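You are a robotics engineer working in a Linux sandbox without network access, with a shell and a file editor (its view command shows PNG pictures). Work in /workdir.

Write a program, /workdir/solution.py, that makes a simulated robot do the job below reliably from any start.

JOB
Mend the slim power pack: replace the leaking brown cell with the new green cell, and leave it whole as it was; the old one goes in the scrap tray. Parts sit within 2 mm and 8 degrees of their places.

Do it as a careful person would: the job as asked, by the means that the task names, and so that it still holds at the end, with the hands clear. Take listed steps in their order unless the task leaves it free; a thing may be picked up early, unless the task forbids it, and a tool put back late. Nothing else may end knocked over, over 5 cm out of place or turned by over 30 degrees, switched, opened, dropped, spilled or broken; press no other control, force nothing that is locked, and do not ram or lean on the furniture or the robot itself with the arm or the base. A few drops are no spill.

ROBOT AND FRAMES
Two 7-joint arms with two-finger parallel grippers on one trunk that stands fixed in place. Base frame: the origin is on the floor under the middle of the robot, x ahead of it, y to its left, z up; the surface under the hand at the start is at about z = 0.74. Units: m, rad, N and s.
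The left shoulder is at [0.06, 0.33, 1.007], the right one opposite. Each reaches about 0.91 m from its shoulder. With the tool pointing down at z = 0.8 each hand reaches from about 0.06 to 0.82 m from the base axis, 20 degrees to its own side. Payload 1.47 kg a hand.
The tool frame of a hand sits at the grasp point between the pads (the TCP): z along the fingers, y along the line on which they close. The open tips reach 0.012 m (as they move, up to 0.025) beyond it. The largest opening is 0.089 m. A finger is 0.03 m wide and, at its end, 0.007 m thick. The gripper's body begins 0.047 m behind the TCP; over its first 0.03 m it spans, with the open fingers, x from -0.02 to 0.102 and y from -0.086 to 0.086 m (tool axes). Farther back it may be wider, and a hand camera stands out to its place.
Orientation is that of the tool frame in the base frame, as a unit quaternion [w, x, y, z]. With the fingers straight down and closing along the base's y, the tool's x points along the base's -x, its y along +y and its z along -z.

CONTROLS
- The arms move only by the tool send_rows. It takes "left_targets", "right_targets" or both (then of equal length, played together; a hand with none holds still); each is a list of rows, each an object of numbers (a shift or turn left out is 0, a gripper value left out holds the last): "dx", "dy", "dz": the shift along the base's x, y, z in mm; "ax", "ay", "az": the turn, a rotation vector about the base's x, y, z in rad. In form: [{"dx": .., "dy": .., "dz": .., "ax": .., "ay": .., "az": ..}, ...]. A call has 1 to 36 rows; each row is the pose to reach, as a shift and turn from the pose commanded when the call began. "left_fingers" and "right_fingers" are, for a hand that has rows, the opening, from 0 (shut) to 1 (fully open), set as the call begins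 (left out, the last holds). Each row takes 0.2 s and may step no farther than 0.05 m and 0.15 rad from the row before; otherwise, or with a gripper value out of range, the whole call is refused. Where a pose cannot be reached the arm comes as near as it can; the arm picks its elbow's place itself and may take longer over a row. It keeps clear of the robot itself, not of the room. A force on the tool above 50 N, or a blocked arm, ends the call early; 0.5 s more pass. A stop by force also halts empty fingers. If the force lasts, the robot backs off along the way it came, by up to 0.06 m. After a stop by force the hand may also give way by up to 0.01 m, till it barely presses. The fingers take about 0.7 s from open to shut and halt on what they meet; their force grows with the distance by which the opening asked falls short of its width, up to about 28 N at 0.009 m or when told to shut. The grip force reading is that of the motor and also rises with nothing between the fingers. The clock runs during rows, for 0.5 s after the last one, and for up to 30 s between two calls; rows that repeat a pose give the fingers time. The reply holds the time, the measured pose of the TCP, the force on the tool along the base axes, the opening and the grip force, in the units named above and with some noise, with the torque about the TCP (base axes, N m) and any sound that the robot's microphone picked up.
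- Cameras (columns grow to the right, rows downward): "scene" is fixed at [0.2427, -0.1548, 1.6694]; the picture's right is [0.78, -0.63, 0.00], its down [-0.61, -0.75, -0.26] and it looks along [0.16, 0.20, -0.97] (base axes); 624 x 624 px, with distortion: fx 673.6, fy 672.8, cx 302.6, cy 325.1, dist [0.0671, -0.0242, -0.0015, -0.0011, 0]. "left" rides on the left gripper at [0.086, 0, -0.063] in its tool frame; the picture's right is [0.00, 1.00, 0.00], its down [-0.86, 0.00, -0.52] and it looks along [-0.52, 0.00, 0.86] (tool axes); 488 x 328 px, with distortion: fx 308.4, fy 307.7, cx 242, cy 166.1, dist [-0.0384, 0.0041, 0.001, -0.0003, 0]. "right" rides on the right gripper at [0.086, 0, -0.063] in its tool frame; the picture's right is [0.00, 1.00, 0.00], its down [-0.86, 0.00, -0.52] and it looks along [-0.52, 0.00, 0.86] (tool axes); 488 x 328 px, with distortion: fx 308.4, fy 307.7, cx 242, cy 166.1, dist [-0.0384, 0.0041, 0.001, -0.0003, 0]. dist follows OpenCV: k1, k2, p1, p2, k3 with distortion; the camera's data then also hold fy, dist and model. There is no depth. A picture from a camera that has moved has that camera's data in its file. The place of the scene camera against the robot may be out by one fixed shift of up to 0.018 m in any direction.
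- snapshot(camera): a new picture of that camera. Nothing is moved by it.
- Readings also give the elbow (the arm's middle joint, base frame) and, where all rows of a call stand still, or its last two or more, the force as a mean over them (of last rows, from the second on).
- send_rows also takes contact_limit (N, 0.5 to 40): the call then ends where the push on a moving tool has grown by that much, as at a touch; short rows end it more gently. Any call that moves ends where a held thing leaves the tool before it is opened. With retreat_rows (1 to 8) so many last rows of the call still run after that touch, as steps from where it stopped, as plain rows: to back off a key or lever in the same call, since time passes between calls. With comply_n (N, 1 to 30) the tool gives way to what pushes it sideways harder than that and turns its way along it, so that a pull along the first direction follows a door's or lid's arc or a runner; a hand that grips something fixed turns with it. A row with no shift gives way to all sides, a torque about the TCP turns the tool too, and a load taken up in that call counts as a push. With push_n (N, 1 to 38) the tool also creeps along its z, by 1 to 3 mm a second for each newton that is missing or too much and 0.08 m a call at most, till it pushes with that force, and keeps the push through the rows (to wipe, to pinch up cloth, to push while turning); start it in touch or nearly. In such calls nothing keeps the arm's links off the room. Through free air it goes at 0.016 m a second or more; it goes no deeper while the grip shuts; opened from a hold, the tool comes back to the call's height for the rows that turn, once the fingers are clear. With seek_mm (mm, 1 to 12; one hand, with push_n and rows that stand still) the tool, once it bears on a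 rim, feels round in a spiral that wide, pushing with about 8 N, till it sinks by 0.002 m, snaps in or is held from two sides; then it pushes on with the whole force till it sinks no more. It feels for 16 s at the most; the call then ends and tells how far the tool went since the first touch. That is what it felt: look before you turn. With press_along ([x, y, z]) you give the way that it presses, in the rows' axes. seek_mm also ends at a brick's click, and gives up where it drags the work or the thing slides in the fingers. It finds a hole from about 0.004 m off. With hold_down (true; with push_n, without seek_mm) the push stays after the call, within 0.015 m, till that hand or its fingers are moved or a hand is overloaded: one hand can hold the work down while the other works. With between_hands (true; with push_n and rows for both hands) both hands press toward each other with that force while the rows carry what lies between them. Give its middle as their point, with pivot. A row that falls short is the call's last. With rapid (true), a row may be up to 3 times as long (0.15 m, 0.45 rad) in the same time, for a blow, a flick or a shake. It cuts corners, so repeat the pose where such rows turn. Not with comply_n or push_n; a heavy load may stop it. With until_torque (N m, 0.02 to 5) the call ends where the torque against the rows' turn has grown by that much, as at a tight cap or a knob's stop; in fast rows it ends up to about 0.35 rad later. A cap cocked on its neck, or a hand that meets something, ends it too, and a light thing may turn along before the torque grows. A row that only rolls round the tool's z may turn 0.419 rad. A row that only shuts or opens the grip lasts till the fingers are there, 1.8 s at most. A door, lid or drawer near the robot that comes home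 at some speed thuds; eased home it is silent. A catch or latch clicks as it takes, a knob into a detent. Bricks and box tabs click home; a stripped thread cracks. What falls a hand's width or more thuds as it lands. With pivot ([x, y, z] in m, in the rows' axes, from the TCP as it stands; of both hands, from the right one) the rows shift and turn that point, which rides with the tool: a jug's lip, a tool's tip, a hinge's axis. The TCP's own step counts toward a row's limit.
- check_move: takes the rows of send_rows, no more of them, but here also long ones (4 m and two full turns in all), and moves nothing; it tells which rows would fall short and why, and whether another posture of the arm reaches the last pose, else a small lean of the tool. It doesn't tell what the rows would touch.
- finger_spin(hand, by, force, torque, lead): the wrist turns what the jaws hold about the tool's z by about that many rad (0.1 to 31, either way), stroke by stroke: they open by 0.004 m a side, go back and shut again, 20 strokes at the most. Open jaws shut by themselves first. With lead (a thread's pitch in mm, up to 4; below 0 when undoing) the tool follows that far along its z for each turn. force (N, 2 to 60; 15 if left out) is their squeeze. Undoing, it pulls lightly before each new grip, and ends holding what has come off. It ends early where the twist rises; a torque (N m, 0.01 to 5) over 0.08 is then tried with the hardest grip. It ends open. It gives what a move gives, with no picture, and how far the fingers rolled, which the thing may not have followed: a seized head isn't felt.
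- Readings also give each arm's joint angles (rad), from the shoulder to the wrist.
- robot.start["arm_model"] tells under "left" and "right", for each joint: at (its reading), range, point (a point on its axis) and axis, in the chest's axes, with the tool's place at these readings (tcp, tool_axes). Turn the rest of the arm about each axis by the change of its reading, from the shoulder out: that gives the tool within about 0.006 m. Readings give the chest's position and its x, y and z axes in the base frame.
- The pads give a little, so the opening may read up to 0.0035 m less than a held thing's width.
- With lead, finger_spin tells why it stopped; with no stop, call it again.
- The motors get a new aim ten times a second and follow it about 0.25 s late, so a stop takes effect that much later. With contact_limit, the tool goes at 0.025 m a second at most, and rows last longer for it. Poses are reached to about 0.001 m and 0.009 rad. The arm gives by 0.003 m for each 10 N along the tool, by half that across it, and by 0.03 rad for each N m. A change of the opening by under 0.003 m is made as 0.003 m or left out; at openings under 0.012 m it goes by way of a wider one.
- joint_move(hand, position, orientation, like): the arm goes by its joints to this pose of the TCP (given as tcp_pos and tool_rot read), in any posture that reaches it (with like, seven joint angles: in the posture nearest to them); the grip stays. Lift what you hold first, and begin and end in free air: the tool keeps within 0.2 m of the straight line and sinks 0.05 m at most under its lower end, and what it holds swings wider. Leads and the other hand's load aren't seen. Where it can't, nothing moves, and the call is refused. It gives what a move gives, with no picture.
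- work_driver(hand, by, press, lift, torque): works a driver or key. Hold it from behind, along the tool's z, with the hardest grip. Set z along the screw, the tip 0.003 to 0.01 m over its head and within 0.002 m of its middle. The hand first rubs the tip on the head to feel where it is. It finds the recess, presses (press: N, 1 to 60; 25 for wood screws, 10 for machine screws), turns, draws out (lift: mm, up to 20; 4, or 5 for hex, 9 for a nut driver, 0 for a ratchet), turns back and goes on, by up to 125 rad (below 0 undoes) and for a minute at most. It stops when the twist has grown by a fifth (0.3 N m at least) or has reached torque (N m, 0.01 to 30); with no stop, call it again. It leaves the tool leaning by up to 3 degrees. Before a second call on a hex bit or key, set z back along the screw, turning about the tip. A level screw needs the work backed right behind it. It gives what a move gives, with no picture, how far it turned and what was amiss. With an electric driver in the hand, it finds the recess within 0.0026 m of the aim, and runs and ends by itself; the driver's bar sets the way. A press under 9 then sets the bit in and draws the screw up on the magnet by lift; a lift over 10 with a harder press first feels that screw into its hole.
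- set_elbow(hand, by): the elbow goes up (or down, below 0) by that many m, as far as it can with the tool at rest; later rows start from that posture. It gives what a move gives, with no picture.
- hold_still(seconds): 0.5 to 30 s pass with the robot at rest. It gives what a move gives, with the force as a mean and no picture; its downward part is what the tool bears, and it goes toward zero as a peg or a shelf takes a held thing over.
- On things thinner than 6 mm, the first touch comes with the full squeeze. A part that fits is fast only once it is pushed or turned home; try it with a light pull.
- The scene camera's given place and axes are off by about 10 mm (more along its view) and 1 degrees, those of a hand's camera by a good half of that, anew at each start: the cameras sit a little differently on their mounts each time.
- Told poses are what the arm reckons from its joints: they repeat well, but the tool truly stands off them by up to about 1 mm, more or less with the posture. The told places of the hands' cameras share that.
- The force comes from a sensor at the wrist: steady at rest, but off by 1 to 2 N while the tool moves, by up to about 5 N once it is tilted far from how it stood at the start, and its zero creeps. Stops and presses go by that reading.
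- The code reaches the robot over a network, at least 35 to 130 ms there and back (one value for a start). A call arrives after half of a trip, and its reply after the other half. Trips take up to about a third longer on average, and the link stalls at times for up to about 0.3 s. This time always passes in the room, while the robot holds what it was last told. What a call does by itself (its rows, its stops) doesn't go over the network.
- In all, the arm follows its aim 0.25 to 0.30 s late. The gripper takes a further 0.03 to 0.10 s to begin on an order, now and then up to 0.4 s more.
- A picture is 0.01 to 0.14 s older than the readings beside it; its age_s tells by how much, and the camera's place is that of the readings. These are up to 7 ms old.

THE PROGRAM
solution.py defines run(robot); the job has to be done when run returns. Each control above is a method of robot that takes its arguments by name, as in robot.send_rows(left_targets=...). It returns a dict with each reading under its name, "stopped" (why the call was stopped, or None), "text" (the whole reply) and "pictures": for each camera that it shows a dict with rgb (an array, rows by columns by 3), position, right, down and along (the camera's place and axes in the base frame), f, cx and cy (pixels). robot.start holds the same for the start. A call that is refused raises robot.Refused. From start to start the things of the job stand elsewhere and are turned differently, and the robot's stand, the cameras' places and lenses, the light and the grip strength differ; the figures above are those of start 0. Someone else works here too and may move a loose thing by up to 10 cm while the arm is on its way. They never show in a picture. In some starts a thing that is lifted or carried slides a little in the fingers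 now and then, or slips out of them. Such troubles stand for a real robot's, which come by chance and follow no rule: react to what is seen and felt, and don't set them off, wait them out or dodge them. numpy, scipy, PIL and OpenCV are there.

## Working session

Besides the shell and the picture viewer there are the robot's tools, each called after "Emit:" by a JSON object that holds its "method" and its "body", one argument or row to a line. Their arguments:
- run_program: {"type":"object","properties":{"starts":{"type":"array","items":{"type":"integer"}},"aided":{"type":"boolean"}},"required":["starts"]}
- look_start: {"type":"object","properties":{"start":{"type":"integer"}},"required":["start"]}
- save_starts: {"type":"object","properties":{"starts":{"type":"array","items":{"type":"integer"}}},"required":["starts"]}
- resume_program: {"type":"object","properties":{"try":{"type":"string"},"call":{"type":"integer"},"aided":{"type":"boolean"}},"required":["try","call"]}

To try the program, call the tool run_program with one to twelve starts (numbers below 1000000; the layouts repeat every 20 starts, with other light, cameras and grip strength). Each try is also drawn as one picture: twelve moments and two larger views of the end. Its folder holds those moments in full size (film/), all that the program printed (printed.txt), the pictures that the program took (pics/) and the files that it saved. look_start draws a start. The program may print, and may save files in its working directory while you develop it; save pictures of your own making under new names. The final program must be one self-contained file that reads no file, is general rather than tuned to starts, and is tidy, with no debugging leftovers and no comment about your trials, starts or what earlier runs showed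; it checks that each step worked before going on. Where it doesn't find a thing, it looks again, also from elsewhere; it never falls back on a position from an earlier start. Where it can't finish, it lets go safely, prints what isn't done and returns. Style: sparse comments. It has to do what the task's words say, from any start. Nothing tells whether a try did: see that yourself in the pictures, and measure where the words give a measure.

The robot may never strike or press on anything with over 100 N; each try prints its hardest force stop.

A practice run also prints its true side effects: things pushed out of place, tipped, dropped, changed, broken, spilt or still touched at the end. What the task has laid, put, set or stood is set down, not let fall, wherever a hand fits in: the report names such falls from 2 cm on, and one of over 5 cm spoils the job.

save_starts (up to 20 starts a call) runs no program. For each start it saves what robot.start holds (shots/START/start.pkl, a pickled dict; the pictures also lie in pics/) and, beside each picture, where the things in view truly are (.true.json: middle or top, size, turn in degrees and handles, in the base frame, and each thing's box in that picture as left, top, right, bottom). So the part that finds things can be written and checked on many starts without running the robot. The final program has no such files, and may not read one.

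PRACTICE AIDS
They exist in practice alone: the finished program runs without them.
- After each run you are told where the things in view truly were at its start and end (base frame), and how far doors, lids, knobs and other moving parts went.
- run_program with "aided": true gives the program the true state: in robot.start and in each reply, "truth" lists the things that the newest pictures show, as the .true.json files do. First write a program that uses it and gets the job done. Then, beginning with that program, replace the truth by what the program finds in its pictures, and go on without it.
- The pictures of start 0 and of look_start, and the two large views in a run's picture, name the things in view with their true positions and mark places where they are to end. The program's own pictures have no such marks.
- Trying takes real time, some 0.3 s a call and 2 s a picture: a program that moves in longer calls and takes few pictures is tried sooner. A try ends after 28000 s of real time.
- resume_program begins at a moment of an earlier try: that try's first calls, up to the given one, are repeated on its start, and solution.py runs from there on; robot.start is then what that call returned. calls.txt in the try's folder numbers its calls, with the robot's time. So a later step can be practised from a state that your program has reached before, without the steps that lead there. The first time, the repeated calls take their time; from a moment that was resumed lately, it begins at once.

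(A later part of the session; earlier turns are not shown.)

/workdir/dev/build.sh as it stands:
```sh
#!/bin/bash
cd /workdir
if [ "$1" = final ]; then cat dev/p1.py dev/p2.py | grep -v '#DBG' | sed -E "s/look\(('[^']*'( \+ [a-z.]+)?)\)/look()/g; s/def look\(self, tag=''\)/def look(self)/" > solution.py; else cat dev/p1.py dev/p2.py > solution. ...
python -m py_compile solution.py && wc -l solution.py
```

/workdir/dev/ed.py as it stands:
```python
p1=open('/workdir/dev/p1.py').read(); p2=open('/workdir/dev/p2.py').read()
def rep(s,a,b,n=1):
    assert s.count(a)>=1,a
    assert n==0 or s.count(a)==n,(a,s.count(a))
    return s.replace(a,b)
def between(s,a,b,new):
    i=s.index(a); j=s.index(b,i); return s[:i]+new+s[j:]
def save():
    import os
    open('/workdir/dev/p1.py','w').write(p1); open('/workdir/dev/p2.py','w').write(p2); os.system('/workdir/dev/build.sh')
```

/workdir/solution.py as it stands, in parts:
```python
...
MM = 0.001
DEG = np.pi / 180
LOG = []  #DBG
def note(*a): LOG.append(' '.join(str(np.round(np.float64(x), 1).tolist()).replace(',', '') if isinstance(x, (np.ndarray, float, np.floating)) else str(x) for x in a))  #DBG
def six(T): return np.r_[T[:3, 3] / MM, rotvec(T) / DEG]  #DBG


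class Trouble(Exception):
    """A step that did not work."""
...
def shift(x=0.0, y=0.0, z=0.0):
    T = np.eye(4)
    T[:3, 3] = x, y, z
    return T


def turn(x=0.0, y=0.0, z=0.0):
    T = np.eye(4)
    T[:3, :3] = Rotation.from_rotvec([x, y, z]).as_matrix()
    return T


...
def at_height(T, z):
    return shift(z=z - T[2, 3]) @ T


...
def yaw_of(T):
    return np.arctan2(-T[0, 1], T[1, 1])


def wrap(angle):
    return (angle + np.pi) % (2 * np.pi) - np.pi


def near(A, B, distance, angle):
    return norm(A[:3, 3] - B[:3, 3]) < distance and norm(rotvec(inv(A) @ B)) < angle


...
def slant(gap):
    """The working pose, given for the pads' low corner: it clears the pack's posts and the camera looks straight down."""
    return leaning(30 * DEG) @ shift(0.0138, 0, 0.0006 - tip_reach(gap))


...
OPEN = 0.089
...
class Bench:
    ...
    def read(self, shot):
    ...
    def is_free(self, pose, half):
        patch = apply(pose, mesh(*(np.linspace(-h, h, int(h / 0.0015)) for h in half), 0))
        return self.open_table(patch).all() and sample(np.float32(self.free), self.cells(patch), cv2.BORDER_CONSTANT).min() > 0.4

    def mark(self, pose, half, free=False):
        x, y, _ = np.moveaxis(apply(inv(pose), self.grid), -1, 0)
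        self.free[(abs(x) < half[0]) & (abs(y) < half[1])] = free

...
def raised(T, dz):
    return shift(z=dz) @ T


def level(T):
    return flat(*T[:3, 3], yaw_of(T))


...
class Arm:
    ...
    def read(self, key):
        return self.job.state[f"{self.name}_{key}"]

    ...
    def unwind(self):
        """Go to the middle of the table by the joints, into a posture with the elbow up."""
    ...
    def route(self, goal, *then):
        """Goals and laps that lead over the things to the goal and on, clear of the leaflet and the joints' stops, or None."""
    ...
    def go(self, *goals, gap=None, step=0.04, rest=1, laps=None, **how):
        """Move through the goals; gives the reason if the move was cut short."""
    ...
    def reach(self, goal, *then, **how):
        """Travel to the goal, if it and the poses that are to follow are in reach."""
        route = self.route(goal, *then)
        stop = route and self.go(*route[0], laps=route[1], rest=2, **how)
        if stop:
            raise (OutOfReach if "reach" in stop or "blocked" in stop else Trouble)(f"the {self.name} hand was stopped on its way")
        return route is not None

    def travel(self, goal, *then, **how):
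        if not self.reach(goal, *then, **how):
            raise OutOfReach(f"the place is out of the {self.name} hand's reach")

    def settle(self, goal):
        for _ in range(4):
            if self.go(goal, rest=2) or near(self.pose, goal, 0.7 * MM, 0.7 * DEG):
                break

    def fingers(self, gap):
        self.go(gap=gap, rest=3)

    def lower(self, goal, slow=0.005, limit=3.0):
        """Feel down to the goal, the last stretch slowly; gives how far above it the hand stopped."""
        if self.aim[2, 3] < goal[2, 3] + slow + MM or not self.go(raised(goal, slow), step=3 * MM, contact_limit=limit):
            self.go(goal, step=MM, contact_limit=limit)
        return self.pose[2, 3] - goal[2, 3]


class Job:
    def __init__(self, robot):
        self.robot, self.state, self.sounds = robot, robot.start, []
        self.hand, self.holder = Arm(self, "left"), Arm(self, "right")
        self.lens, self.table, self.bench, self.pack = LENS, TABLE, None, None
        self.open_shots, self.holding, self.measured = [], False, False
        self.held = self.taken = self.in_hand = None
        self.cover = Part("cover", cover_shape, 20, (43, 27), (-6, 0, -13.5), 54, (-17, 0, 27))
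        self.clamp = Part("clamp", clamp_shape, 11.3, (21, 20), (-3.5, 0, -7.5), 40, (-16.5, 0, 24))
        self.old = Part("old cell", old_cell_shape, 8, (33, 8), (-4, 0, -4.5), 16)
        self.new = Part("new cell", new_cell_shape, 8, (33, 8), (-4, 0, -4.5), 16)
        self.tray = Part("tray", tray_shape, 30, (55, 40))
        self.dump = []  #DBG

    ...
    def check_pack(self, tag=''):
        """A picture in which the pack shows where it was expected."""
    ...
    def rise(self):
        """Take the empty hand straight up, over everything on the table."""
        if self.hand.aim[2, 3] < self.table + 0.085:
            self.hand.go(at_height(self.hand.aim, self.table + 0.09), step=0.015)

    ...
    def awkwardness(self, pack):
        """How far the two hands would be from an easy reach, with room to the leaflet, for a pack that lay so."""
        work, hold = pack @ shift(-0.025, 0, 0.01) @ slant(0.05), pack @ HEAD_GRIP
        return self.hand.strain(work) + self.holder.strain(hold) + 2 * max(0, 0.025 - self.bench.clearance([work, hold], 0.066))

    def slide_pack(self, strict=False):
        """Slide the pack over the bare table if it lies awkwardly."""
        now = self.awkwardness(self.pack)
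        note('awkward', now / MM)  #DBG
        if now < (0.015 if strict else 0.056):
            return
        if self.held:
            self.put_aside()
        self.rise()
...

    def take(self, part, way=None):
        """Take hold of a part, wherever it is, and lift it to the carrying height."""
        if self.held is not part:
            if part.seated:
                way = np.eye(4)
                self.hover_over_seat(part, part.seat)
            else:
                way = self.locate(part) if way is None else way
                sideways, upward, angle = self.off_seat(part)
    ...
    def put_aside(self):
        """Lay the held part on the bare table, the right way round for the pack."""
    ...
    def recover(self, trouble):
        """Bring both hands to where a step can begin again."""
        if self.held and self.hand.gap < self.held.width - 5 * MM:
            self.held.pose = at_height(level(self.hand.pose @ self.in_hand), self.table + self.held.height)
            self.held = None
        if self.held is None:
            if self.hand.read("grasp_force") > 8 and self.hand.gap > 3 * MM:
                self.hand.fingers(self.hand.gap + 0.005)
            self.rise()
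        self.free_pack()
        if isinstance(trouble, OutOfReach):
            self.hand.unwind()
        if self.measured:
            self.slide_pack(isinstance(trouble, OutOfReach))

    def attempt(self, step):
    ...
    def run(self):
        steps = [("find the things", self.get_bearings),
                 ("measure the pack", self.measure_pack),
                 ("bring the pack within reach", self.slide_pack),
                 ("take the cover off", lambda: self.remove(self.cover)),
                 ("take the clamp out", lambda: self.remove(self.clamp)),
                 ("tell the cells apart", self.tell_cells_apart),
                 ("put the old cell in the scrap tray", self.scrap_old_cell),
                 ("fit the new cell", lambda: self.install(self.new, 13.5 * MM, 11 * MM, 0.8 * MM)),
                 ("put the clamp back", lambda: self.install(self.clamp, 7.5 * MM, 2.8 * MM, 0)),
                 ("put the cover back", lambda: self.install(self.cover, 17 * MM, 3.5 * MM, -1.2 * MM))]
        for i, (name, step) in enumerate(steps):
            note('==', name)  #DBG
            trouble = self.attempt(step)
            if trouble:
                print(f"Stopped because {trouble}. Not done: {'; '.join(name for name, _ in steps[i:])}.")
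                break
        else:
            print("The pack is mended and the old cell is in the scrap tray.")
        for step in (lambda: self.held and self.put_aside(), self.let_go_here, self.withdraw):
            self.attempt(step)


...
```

Emit:
{"method": "run_program", "body": {
  "starts": [8,12,19,16,18,21,22,23],
  "aided": true
}}

```text
start 8: the program ran to its end; ended at 327 s after 252 calls; force stops 0; side effects: none; picture: runs/026_start8/film.png
truly, at the start (base frame, m): slim power pack middle [0.328, 0.067, 0.753], turned -69.0 degrees; green cell middle [0.392, 0.204, 0.754], turned -88.0 degrees; cell cover middle [0.322, 0.083, 0.757], turned -69.0 degrees; w scrap top [0.425, -0.19, 0.744], turned -90.0 degrees; cell rest middle [0.379, 0.266, 0.75], turned -71.0 degrees; black charging insert middle [0.375, 0.505, 0.756], turned -107.0 degrees; brass thumb nut middle [0.485, 0.518, 0.755], turned 90.0 degrees; leaflet middle [0.627, 0.136, 0.873], turned -78.0 degrees; nut board middle [0.485, 0.545, 0.747], turned -90.0 degrees; brass thumb nut middle [0.485, 0.572, 0.755], turned 90.0 degrees; red mains insert middle [0.375, 0.59, 0.756], turned -102.0 degrees; scrap tray middle [0.425, -0.19, 0.755], turned -90.0 degrees
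truly, at the end (base frame, m): slim power pack middle [0.35, 0.064, 0.753], turned -98.0 degrees; cell cover middle [0.352, 0.081, 0.757], turned -98.0 degrees; leaking brown cell middle [0.423, -0.19, 0.752], turned -90.0 degrees; w scrap top [0.425, -0.19, 0.744], turned -90.0 degrees; cell rest middle [0.379, 0.266, 0.75], turned -71.0 degrees; leaflet middle [0.627, 0.136, 0.873], turned -78.0 degrees; ink refill middle [0.405, -0.5, 0.797], turned -90.0 degrees; scrap tray middle [0.425, -0.19, 0.755], turned -90.0 degrees; refill spring middle [0.405, -0.56, 0.754], turned -90.0 degrees; refill board middle [0.405, -0.53, 0.757], turned -90.0 degrees; black charging insert middle [0.375, 0.505, 0.756], turned -107.0 degrees
The pack is mended and the old cell is in the scrap tray.

start 12: the program ran to its end; ended at 349 s after 248 calls; force stops 0; side effects: none; picture: runs/026_start12/film.png
truly, at the start (base frame, m): slim power pack middle [0.349, 0.156, 0.753], turned -34.0 degrees; green cell middle [0.44, 0.025, 0.748], turned -109.0 degrees; cell cover middle [0.335, 0.166, 0.757], turned -34.0 degrees; w scrap top [0.452, -0.086, 0.744], turned 151.0 degrees; leaflet middle [0.727, -0.029, 0.873], turned -100.0 degrees; scrap tray middle [0.452, -0.086, 0.755], turned 151.0 degrees; cell rest middle [0.475, 0.15, 0.75], turned -90.0 degrees; red mains insert middle [0.425, 0.49, 0.756], turned -102.0 degrees; black charging insert middle [0.425, 0.405, 0.756], turned -107.0 degrees
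truly, at the end (base frame, m): slim power pack middle [0.373, 0.092, 0.753], turned -77.0 degrees; cell cover middle [0.369, 0.109, 0.757], turned -77.0 degrees; leaking brown cell middle [0.453, -0.083, 0.752], turned -28.0 degrees; w scrap top [0.452, -0.086, 0.744], turned 151.0 degrees; cell rest middle [0.475, 0.15, 0.75], turned -90.0 degrees; scrap tray middle [0.452, -0.086, 0.755], turned 151.0 degrees; black charging insert middle [0.425, 0.405, 0.756], turned -107.0 degrees; refill board middle [0.455, -0.63, 0.757], turned -90.0 degrees; brass thumb nut middle [0.535, 0.418, 0.755], turned 90.0 degrees; leaflet middle [0.727, -0.029, 0.873], turned -100.0 degrees; nut board middle [0.535, 0.445, 0.747], turned -90.0 degrees; red mains insert middle [0.425, 0.49, 0.756], turned -102.0 degrees; brass thumb nut middle [0.535, 0.472, 0.755], turned 90.0 degrees
The pack is mended and the old cell is in the scrap tray.

start 19: the program ran to its end; ended at 325 s after 248 calls; force stops 0; side effects: none; picture: runs/026_start19/film.png
truly, at the start (base frame, m): slim power pack middle [0.631, 0.079, 0.753], turned -66.0 degrees; green cell middle [0.399, 0.281, 0.748], turned 176.0 degrees; cell cover middle [0.624, 0.095, 0.757], turned -66.0 degrees; w scrap top [0.611, -0.082, 0.744], turned -160.0 degrees; scrap tray middle [0.611, -0.082, 0.755], turned -160.0 degrees; cell rest middle [0.409, 0.2, 0.75], turned -123.0 degrees; leaflet middle [0.82, -0.08, 0.873], turned -92.0 degrees; black charging insert middle [0.475, 0.455, 0.756], turned -107.0 degrees; brass thumb nut middle [0.585, 0.468, 0.755], turned 90.0 degrees; red mains insert middle [0.475, 0.54, 0.756], turned -102.0 degrees
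truly, at the end (base frame, m): slim power pack middle [0.638, 0.056, 0.753], turned -95.0 degrees; cell cover middle [0.639, 0.073, 0.757], turned -95.0 degrees; leaking brown cell middle [0.61, -0.08, 0.752], turned -130.0 degrees; w scrap top [0.611, -0.082, 0.744], turned -160.0 degrees; scrap tray middle [0.611, -0.082, 0.755], turned -160.0 degrees; leaflet middle [0.82, -0.08, 0.873], turned -92.0 degrees; cell rest middle [0.409, 0.2, 0.75], turned -123.0 degrees; brass thumb nut middle [0.585, 0.468, 0.755], turned 90.0 degrees; black charging insert middle [0.475, 0.455, 0.756], turned -107.0 degrees; nut board middle [0.585, 0.495, 0.747], turned -90.0 degrees
The pack is mended and the old cell is in the scrap tray.

start 16: the program ran to its end; ended at 309 s after 228 calls; force stops 0; side effects: none; picture: runs/026_start16/film.png
truly, at the start (base frame, m): slim power pack middle [0.468, -0.108, 0.753], turned -117.0 degrees; green cell middle [0.459, 0.058, 0.748], turned -53.0 degrees; cell cover middle [0.476, -0.092, 0.757], turned -117.0 degrees; w scrap top [0.425, -0.29, 0.744], turned -90.0 degrees; cell rest middle [0.425, 0.15, 0.75], turned -90.0 degrees; scrap tray middle [0.425, -0.29, 0.755], turned -90.0 degrees; leaflet middle [0.653, -0.083, 0.873], turned -96.0 degrees
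truly, at the end (base frame, m): slim power pack middle [0.471, -0.113, 0.753], turned -118.0 degrees; cell cover middle [0.479, -0.098, 0.757], turned -118.0 degrees; leaking brown cell middle [0.427, -0.29, 0.752], turned -90.0 degrees; w scrap top [0.425, -0.29, 0.744], turned -90.0 degrees; leaflet middle [0.653, -0.083, 0.873], turned -96.0 degrees; scrap tray middle [0.425, -0.29, 0.755], turned -90.0 degrees; cell rest middle [0.425, 0.15, 0.75], turned -90.0 degrees
The pack is mended and the old cell is in the scrap tray.

start 18: the program ran to its end; ended at 370 s after 258 calls; force stops 0; side effects: none; picture: runs/026_start18/film.png
truly, at the start (base frame, m): slim power pack middle [0.404, 0.108, 0.753], turned -68.0 degrees; green cell middle [0.246, 0.162, 0.748], turned -61.0 degrees; cell cover middle [0.397, 0.124, 0.757], turned -68.0 degrees; w scrap top [0.476, -0.036, 0.744], turned 89.0 degrees; leaflet middle [0.714, -0.053, 0.873], turned -90.0 degrees; scrap tray middle [0.476, -0.036, 0.755], turned 89.0 degrees; brass thumb nut middle [0.485, 0.518, 0.755], turned 90.0 degrees; brass thumb nut middle [0.485, 0.572, 0.755], turned 90.0 degrees; nut board middle [0.485, 0.545, 0.747], turned -90.0 degrees; cell rest middle [0.292, 0.161, 0.75], turned -85.0 degrees
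truly, at the end (base frame, m): slim power pack middle [0.408, 0.105, 0.753], turned -69.0 degrees; cell cover middle [0.402, 0.121, 0.757], turned -69.0 degrees; leaking brown cell middle [0.478, -0.036, 0.752], turned -92.0 degrees; w scrap top [0.476, -0.036, 0.744], turned 89.0 degrees; cell rest middle [0.292, 0.161, 0.75], turned -85.0 degrees; scrap tray middle [0.476, -0.036, 0.755], turned 89.0 degrees; ink refill middle [0.405, -0.5, 0.797], turned -90.0 degrees; refill spring middle [0.405, -0.56, 0.754], turned -90.0 degrees; refill board middle [0.405, -0.53, 0.757], turned -90.0 degrees; leaflet middle [0.714, -0.053, 0.873], turned -90.0 degrees; black charging insert middle [0.375, 0.505, 0.756], turned -107.0 degrees; brass thumb nut middle [0.485, 0.518, 0.755], turned 90.0 degrees
The pack is mended and the old cell is in the scrap tray.

start 21: the program ran to its end; ended at 332 s after 235 calls; force stops 0; side effects: none; picture: runs/026_start21/film.png
truly, at the start (base frame, m): slim power pack middle [0.523, -0.052, 0.753], turned -70.0 degrees; green cell middle [0.454, 0.053, 0.748], turned 158.0 degrees; cell cover middle [0.517, -0.036, 0.757], turned -70.0 degrees; w scrap top [0.475, -0.24, 0.744], turned -90.0 degrees; scrap tray middle [0.475, -0.24, 0.755], turned -90.0 degrees; cell rest middle [0.475, 0.2, 0.75], turned -90.0 degrees; leaflet middle [0.733, -0.064, 0.873], turned -102.0 degrees; refill board middle [0.455, -0.58, 0.757], turned -90.0 degrees; black charging insert middle [0.425, 0.455, 0.756], turned -107.0 degrees
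truly, at the end (base frame, m): slim power pack middle [0.529, -0.057, 0.753], turned -71.0 degrees; cell cover middle [0.523, -0.04, 0.757], turned -71.0 degrees; leaking brown cell middle [0.472, -0.24, 0.752], turned -91.0 degrees; w scrap top [0.475, -0.24, 0.744], turned -90.0 degrees; leaflet middle [0.733, -0.064, 0.873], turned -102.0 degrees; scrap tray middle [0.475, -0.24, 0.755], turned -90.0 degrees; cell rest middle [0.475, 0.2, 0.75], turned -90.0 degrees
The pack is mended and the old cell is in the scrap tray.

start 22: the program ran to its end; ended at 366 s after 279 calls; force stops 0; side effects: none; picture: runs/026_start22/film.png
truly, at the start (base frame, m): slim power pack middle [0.552, -0.049, 0.753], turned -56.0 degrees; green cell middle [0.556, -0.163, 0.748], turned 97.0 degrees; cell cover middle [0.542, -0.034, 0.757], turned -56.0 degrees; w scrap top [0.575, -0.29, 0.744], turned -90.0 degrees; cell rest middle [0.575, 0.15, 0.75], turned -90.0 degrees; scrap tray middle [0.575, -0.29, 0.755], turned -90.0 degrees; leaflet middle [0.788, -0.079, 0.873], turned -99.0 degrees
truly, at the end (base frame, m): slim power pack middle [0.557, -0.051, 0.753], turned -57.0 degrees; cell cover middle [0.548, -0.037, 0.757], turned -57.0 degrees; leaking brown cell middle [0.572, -0.29, 0.752], turned -91.0 degrees; w scrap top [0.575, -0.29, 0.744], turned -90.0 degrees; cell rest middle [0.575, 0.15, 0.75], turned -90.0 degrees; leaflet middle [0.788, -0.079, 0.873], turned -99.0 degrees; scrap tray middle [0.575, -0.29, 0.755], turned -90.0 degrees; ink refill middle [0.555, -0.6, 0.797], turned -90.0 degrees; refill board middle [0.555, -0.63, 0.757], turned -90.0 degrees
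The pack is mended and the old cell is in the scrap tray.

start 23: the program ran to its end; ended at 304 s after 230 calls; force stops 0; side effects: none; picture: runs/026_start23/film.png
truly, at the start (base frame, m): slim power pack middle [0.568, 0.02, 0.753], turned -96.0 degrees; green cell middle [0.485, 0.066, 0.748], turned -95.0 degrees; cell cover middle [0.569, 0.038, 0.757], turned -96.0 degrees; w scrap top [0.419, -0.104, 0.744], turned -38.0 degrees; scrap tray middle [0.419, -0.104, 0.755], turned -38.0 degrees; cell rest middle [0.475, 0.2, 0.75], turned -90.0 degrees; leaflet middle [0.757, 0.015, 0.873], turned -84.0 degrees; black charging insert middle [0.425, 0.455, 0.756], turned -107.0 degrees; brass thumb nut middle [0.535, 0.468, 0.755], turned 90.0 degrees
truly, at the end (base frame, m): slim power pack middle [0.573, 0.016, 0.753], turned -96.0 degrees; cell cover middle [0.575, 0.033, 0.757], turned -96.0 degrees; leaking brown cell middle [0.42, -0.103, 0.752], turned -39.0 degrees; w scrap top [0.419, -0.104, 0.744], turned -38.0 degrees; leaflet middle [0.757, 0.015, 0.873], turned -84.0 degrees; cell rest middle [0.475, 0.2, 0.75], turned -90.0 degrees; scrap tray middle [0.419, -0.104, 0.755], turned -38.0 degrees; ink refill middle [0.455, -0.55, 0.797], turned -90.0 degrees; refill board middle [0.455, -0.58, 0.757], turned -90.0 degrees; refill spring middle [0.455, -0.61, 0.754], turned -90.0 degrees
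The pack is mended and the old cell is in the scrap tray.
```

```bash
cd /workdir && python - <<'EOF'
exec(open('/workdir/dev/ed.py').read())
p2=between(p2,"    def slide_pack(self, strict=False):","    def take(self,",'''    def slide_pack(self, ways):
        """Slide the pack by its head along the first of these ways (lists of poses) that is bare and in reach."""
        if self.held:
            self.put_aside()
        self.rise()
        grip = shift(0.036, 0, 0.012) @ slant(0.054)
        self.hand.travel(raised(self.pack @ grip, 0.04), self.pack @ grip, gap=0.066)
        self.check_pack('slide')
        self.bench.mark(self.pack, (0.082, 0.05), True)
        way = next((way for way in ways if all(self.bench.is_free(pose, (0.068, 0.042)) for pose in way)
                    and self.hand.route(*(pose @ grip for pose in way))), None)
        if way is not None:
            note('slide', six(inv(self.pack) @ way[-1]), self.awkwardness(way[-1]) / MM)  #DBG
            self.hand.settle(raised(self.pack @ grip, 0.018))
            if self.hand.lower(self.pack @ grip) > 3 * MM:
                raise Trouble("the fingers met something beside the pack")
            self.hand.fingers(0)
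            if abs(self.hand.gap - 0.053) > 0.004:
                raise Trouble("the fingers missed the pack")
            self.hand.go(*(raised(pose @ grip, MM) for pose in way), way[-1] @ grip, step=0.005, contact_limit=8)
            self.pack, self.slid_from = at_height(level(self.hand.pose @ inv(grip)), self.table), self.pack
            self.hand.fingers(0.066)
            self.hand.go(raised(self.hand.aim, 0.04), step=0.01, rest=2)
        self.check_pack('slid')

    def straight_way(self, move):
        return [shift(*move[:2] * share) @ self.pack @ turn(z=move[2] * share) for share in np.linspace(0, 1, 7)]

    def bring_pack_in_reach(self, tolerated=0.056):
        now = self.awkwardness(self.pack)
        note('awkward', now / MM)  #DBG
        if now > tolerated:
            moves = np.mgrid[-0.12:0.13:0.02, -0.12:0.13:0.02, -0.75:0.8:0.25].reshape(3, -1).T
            costs = np.array([self.awkwardness(self.straight_way(move)[-1]) for move in moves])
            order = np.argsort(costs + 0.2 * norm(moves * [1, 1, 0.08], axis=1))
            self.slide_pack(map(self.straight_way, moves[order[costs[order] < 0.7 * now]]))

    def return_pack(self, place):
        if not near(self.pack, place, 0.025, 15 * DEG):
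            move = np.r_[(place - self.pack)[:2, 3], wrap(yaw_of(place) - yaw_of(self.pack))]
            self.slide_pack(self.straight_way(move * share) for share in (1, 0.85, 0.7))

''')
p2=rep(p2,'''"bring the pack within reach", self.slide_pack''','''"bring the pack within reach", self.bring_pack_in_reach''')
p2=rep(p2,'''        if isinstance(trouble, OutOfReach):
            self.hand.unwind()
        if self.measured:
            self.slide_pack(isinstance(trouble, OutOfReach))
''','''        if isinstance(trouble, OutOfReach):
            self.hand.unwind()
        if self.working:
            self.bring_pack_in_reach(*[0.015][:isinstance(trouble, OutOfReach)])
''')
p2=rep(p2,"            self.bring_pack_in_reach(*[0.015][:isinstance(trouble, OutOfReach)])","            self.bring_pack_in_reach(isinstance(trouble, OutOfReach))")
p2=rep(p2,"def bring_pack_in_reach(self, tolerated=0.056):","def bring_pack_in_reach(self, strict=False):")
p2=rep(p2,"        if now > tolerated:","        if now > (0.015 if strict else 0.056):")
p2=rep(p2,"self.measured","self.working",0)
p2=rep(p2,"self.held = self.taken = self.in_hand = None","self.held = self.taken = self.in_hand = self.slid_from = None")
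p2=rep(p2,'''        for step in (lambda: self.held and self.put_aside(), self.let_go_here, self.withdraw):
''','''        self.working, place = False, self.slid_from
        for step in (lambda: self.held and self.put_aside(), self.let_go_here, lambda: place is None or self.return_pack(place), self.withdraw):
''')
save()
EOF
cat > dev/chaos.py <<'EOF'

import random, zlib
_send = Job.send
def _chaos(self, **call):
    if not hasattr(self, 'rng'):
        self.rng = random.Random(zlib.crc32(self.robot.start['pictures']['left']['rgb'].tobytes()) + SEED); self.plan = None; self.last = None; self.drops = {}
    rows, part = call.get('left_targets'), self.held
    if part is not self.last:
        self.last = part
        key = part and (part.name, self.new.seat is None)
        self.plan = None
        if part and part.name in WHO and key not in self.drops:
            self.drops[key] = 1
            if self.rng.random() < PROB: self.plan = (self.rng.choice(DIST), (self.hand.aim @ self.in_hand)[2, 3] + self.rng.uniform(0.006, 0.022))
    if self.plan and rows and part.seat is not None:
        P0 = (self.hand.aim @ self.in_hand)[:3, 3]; S = (self.pack @ part.seat)[:3, 3]; prev = np.zeros(6); new = []
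        for r in rows:
            v = np.array([r[k] for k in ('dx', 'dy', 'dz', 'ax', 'ay', 'az')])
            for s in np.linspace(0.1, 1, 10):
                u = prev + s * (v - prev); P = P0 + u[:3] * MM; d = norm((P - S)[:2])
                if abs(d - self.plan[0] * MM) < 0.004 and P[2] > self.plan[1] and norm(u[:3]) > 0.5:
                    self.plan = None
                    call['left_targets'] = new + [dict(zip(('dx', 'dy', 'dz', 'ax', 'ay', 'az'), map(float, u)))]
                    _send(self, **call)
                    _send(self, left_targets=[{'dx': 0}] * 1, left_fingers=min(1, (part.width + 0.006) / OPEN))
                    _send(self, left_targets=[{'dx': 0}] * 1, left_fingers=0)
                    self.state['stopped'] = 'the held thing left the tool'
                    note('CHAOS drop', part.name, (inv(self.pack @ part.seat) @ shift(*P))[:3, 3] / MM); print(LOG[-1])
                    return self.state
            prev = v; new.append(r)
    return _send(self, **call)
Job.send = _chaos
EOF
cat > dev/cb.sh <<'EOF'
#!/bin/bash
cd /workdir; dev/build.sh >/dev/null; echo "$1" >> solution.py; cat dev/chaos.py >> solution.py; python -m py_compile solution.py
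EOF
chmod +x dev/cb.sh; dev/cb.sh "SEED=0;PROB=1;DIST=[0];WHO=['cover','clamp','old cell','new cell']"
```

```text
1289 solution.py
```

Emit:
{"method": "run_program", "body": {
  "starts": [32,24,25,26],
  "aided": true
}}

```text
start 32: the program ran to its end; ended at 493 s after 381 calls; force stops 0; side effects: none; picture: runs/027_start32/film.png
truly, at the start (base frame, m): slim power pack middle [0.349, 0.156, 0.753], turned -34.0 degrees; green cell middle [0.44, 0.025, 0.748], turned -109.0 degrees; cell cover middle [0.335, 0.166, 0.757], turned -34.0 degrees; w scrap top [0.452, -0.086, 0.744], turned 151.0 degrees; scrap tray middle [0.452, -0.086, 0.755], turned 151.0 degrees; black charging insert middle [0.425, 0.405, 0.756], turned -107.0 degrees; brass thumb nut middle [0.535, 0.418, 0.755], turned 90.0 degrees; brass thumb nut middle [0.535, 0.472, 0.755], turned 90.0 degrees; red mains insert middle [0.425, 0.49, 0.756], turned -102.0 degrees; nut board middle [0.535, 0.445, 0.747], turned -90.0 degrees; leaflet middle [0.727, -0.029, 0.873], turned -100.0 degrees; cell rest middle [0.475, 0.15, 0.75], turned -90.0 degrees; leaflet middle [0.744, 0.69, 0.873], turned -90.0 degrees
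truly, at the end (base frame, m): slim power pack middle [0.35, 0.157, 0.753], turned -34.0 degrees; cell cover middle [0.336, 0.166, 0.757], turned -34.0 degrees; leaking brown cell middle [0.45, -0.09, 0.752], turned -30.0 degrees; w scrap top [0.452, -0.086, 0.744], turned 151.0 degrees; cell rest middle [0.475, 0.15, 0.75], turned -90.0 degrees; scrap tray middle [0.452, -0.086, 0.755], turned 151.0 degrees; black charging insert middle [0.425, 0.405, 0.756], turned -107.0 degrees; ink refill middle [0.455, -0.6, 0.797], turned -90.0 degrees; brass thumb nut middle [0.535, 0.418, 0.755], turned 90.0 degrees; refill board middle [0.455, -0.63, 0.757], turned -90.0 degrees; refill spring middle [0.455, -0.66, 0.754], turned -90.0 degrees; nut board middle [0.535, 0.445, 0.747], turned -90.0 degrees; leaflet middle [0.727, -0.029, 0.873], turned -100.0 degrees; red mains insert middle [0.425, 0.49, 0.756], turned -102.0 degrees; brass thumb nut middle [0.535, 0.472, 0.755], turned 90.0 degrees; ballpoint barrel middle [0.475, -0.8, 0.793], turned -90.0 degrees
CHAOS drop cover [0.2 -0.1 22.2]
the cover slipped out of the fingers  101.7
CHAOS drop clamp [0.2 -0.2 8.9]
the clamp slipped out of the fingers  171.6
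CHAOS drop old cell [0.1 -0.2 14.6]
the old cell slipped out of the fingers  241.4
CHAOS drop new cell [2.3 -0.6 32.0]
the left hand was stopped on its way  330.7
CHAOS drop clamp [2.1 -1.2 23.2]
the left hand was stopped on its way  374.4
CHAOS drop cover [-3.5 1.3 29.0]
the left hand was stopped on its way  400.5
the cover did not snap in  423.4
The pack is mended and the old cell is in the scrap tray.

start 24: the program ran to its end; ended at 588 s after 465 calls; force stops 0; side effects: none; picture: runs/027_start24/film.png
truly, at the start (base frame, m): slim power pack middle [0.538, 0.036, 0.753], turned -112.0 degrees; green cell middle [0.441, 0.011, 0.748], turned 174.0 degrees; cell cover middle [0.545, 0.052, 0.757], turned -112.0 degrees; w scrap top [0.525, -0.19, 0.744], turned -90.0 degrees; scrap tray middle [0.525, -0.19, 0.755], turned -90.0 degrees; cell rest middle [0.525, 0.25, 0.75], turned -90.0 degrees; leaflet middle [0.753, 0.149, 0.873], turned -84.0 degrees
truly, at the end (base frame, m): slim power pack middle [0.548, 0.029, 0.753], turned -108.0 degrees; cell cover middle [0.553, 0.045, 0.757], turned -108.0 degrees; leaking brown cell middle [0.525, -0.19, 0.752], turned -90.0 degrees; w scrap top [0.525, -0.19, 0.744], turned -90.0 degrees; leaflet middle [0.753, 0.149, 0.873], turned -84.0 degrees; cell rest middle [0.525, 0.25, 0.75], turned -90.0 degrees; scrap tray middle [0.525, -0.19, 0.755], turned -90.0 degrees
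CHAOS drop cover [-0.4 -0.2 8.8]
CHAOS drop clamp [0.1 0.1 15.9]
the clamp slipped out of the fingers  105.0
CHAOS drop old cell [0.1 0.4 22.1]
the old cell slipped out of the fingers  176.2
the fingers met something beside the old c 212.4
CHAOS drop new cell [0.8 -0.4 31.0]
the new cell slipped out of the fingers  306.4
the new cell did not snap in  331.8
CHAOS drop clamp [2.2 -0.8 23.2]
the left hand was stopped on its way  405.5
CHAOS drop cover [-1.7 -2.7 29.0]
the left hand was stopped on its way  468.4
the cover did not snap in  493.1
the cover came down on something  542.0
The pack is mended and the old cell is in the scrap tray.

start 25: the program ran to its end; ended at 657 s after 514 calls; force stops 0; side effects: none; picture: runs/027_start25/film.png
truly, at the start (base frame, m): slim power pack middle [0.594, -0.083, 0.753], turned -62.0 degrees; green cell middle [0.478, 0.274, 0.748], turned 180.0 degrees; cell cover middle [0.586, -0.068, 0.757], turned -62.0 degrees; w scrap top [0.461, 0.065, 0.744], turned -25.0 degrees; cell rest middle [0.525, 0.2, 0.75], turned -90.0 degrees; scrap tray middle [0.461, 0.065, 0.755], turned -25.0 degrees; black charging insert middle [0.475, 0.455, 0.756], turned -107.0 degrees; brass thumb nut middle [0.585, 0.468, 0.755], turned 90.0 degrees; nut board middle [0.585, 0.495, 0.747], turned -90.0 degrees
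truly, at the end (base frame, m): slim power pack middle [0.596, -0.084, 0.753], turned -61.0 degrees; cell clamp middle [0.588, -0.07, 0.758], turned -61.0 degrees; green cell middle [0.6, -0.063, 0.752], turned -61.0 degrees; green cell middle [0.578, -0.076, 0.752], turned -61.0 degrees; cell cover middle [0.6, 0.093, 0.75], turned -60.0 degrees; leaking brown cell middle [0.463, 0.068, 0.752], turned -25.0 degrees; w scrap top [0.461, 0.065, 0.744], turned -25.0 degrees; cell rest middle [0.525, 0.2, 0.75], turned -90.0 degrees; scrap tray middle [0.461, 0.065, 0.755], turned -25.0 degrees; leaflet middle [0.804, -0.048, 0.873], turned -84.0 degrees; brass thumb nut middle [0.585, 0.468, 0.755], turned 90.0 degrees; black charging insert middle [0.475, 0.455, 0.756], turned -107.0 degrees; nut board middle [0.585, 0.495, 0.747], turned -90.0 degrees
CHAOS drop cover [-0.1 0.0 19.7]
the cover slipped out of the fingers  77.8
CHAOS drop clamp [0.0 0.1 8.9]
the clamp slipped out of the fingers  149.6
CHAOS drop old cell [0.1 0.0 17.1]
the old cell slipped out of the fingers  223.0
CHAOS drop new cell [-1.9 2.7 32.3]
the left hand was stopped on its way  301.9
CHAOS drop clamp [1.7 -1.8 23.3]
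the left hand was stopped on its way  350.9
CHAOS drop cover [-1.1 -2.5 29.0]
the left hand was stopped on its way  378.3
the cover came down on something  440.3
the cover came down on something  462.2
the cover came down on something  476.9
Stopped because the cover came down on something. Not done: put the cover back.

start 26: the program ran to its end; ended at 428 s after 338 calls; force stops 0; side effects: none; picture: runs/027_start26/film.png
truly, at the start (base frame, m): slim power pack middle [0.382, -0.013, 0.753], turned -128.0 degrees; green cell middle [0.357, 0.236, 0.748], turned 161.0 degrees; cell cover middle [0.393, 0.001, 0.757], turned -128.0 degrees; w scrap top [0.425, -0.19, 0.744], turned -90.0 degrees; scrap tray middle [0.425, -0.19, 0.755], turned -90.0 degrees; cell rest middle [0.425, 0.25, 0.75], turned -90.0 degrees; leaflet middle [0.683, 0.015, 0.873], turned -103.0 degrees; refill board middle [0.405, -0.53, 0.757], turned -90.0 degrees
truly, at the end (base frame, m): slim power pack middle [0.385, -0.014, 0.753], turned -127.0 degrees; cell cover middle [0.396, 0.0, 0.757], turned -129.0 degrees; leaking brown cell middle [0.429, -0.189, 0.752], turned -91.0 degrees; w scrap top [0.425, -0.19, 0.744], turned -90.0 degrees; scrap tray middle [0.425, -0.19, 0.755], turned -90.0 degrees; leaflet middle [0.683, 0.015, 0.873], turned -103.0 degrees; cell rest middle [0.425, 0.25, 0.75], turned -90.0 degrees
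CHAOS drop cover [-0.0 -0.4 11.6]
CHAOS drop clamp [-0.1 -0.1 11.3]
the clamp slipped out of the fingers  102.3
CHAOS drop old cell [0.1 -0.3 21.0]
the old cell slipped out of the fingers  174.5
CHAOS drop new cell [-0.4 0.6 31.1]
the new cell slipped out of the fingers  251.3
the new cell did not snap in  274.7
CHAOS drop clamp [-3.0 -0.0 23.2]
the left hand was stopped on its way  344.4
CHAOS drop cover [-1.2 -2.6 29.0]
the left hand was stopped on its way  404.5
The pack is mended and the old cell is in the scrap tray.
```

```bash
cd /workdir; ls; ls runs | tail -20; wc -l dev/p1.py dev/p2.py; cat dev/build.sh dev/cb.sh dev/lg.sh
```

```text
__pycache__
dev
pics
runs
shots
solution.py
start0
025_start12
025_start15
025_start16
025_start17
025_start18
025_start19
025_start20
025_start8
026_start12
026_start16
026_start18
026_start19
026_start21
026_start22
026_start23
026_start8
027_start24
027_start25
027_start26
027_start32
  491 dev/p1.py
  798 dev/p2.py
 1289 total
#!/bin/bash
cd /workdir
if [ "$1" = final ]; then cat dev/p1.py dev/p2.py | grep -v '#DBG' | sed -E "s/look\(('[^']*'( \+ [a-z.]+)?)\)/look()/g; s/def look\(self, tag=''\)/def look(self)/" > solution.py; else cat dev/p1.py dev/p2.py > solution.py; fi
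python -m py_compile solution.py && wc -l solution.py
#!/bin/bash
cd /workdir; dev/build.sh >/dev/null; echo "$1" >> solution.py; cat dev/chaos.py >> solution.py; python -m py_compile solution.py
#!/bin/bash
# lg.sh run from-pattern lines [width]
sed -n "/$2/,\$p" /workdir/runs/$1/log.txt | sed -E 's/ q357.*//; s/ gap [0-9.]+$//; s/, / /g; s/left hand would fall short: //; s/ \(1 is at the shoulder\)//' | cut -c1-${4:-150} | head -${3:-60}
```

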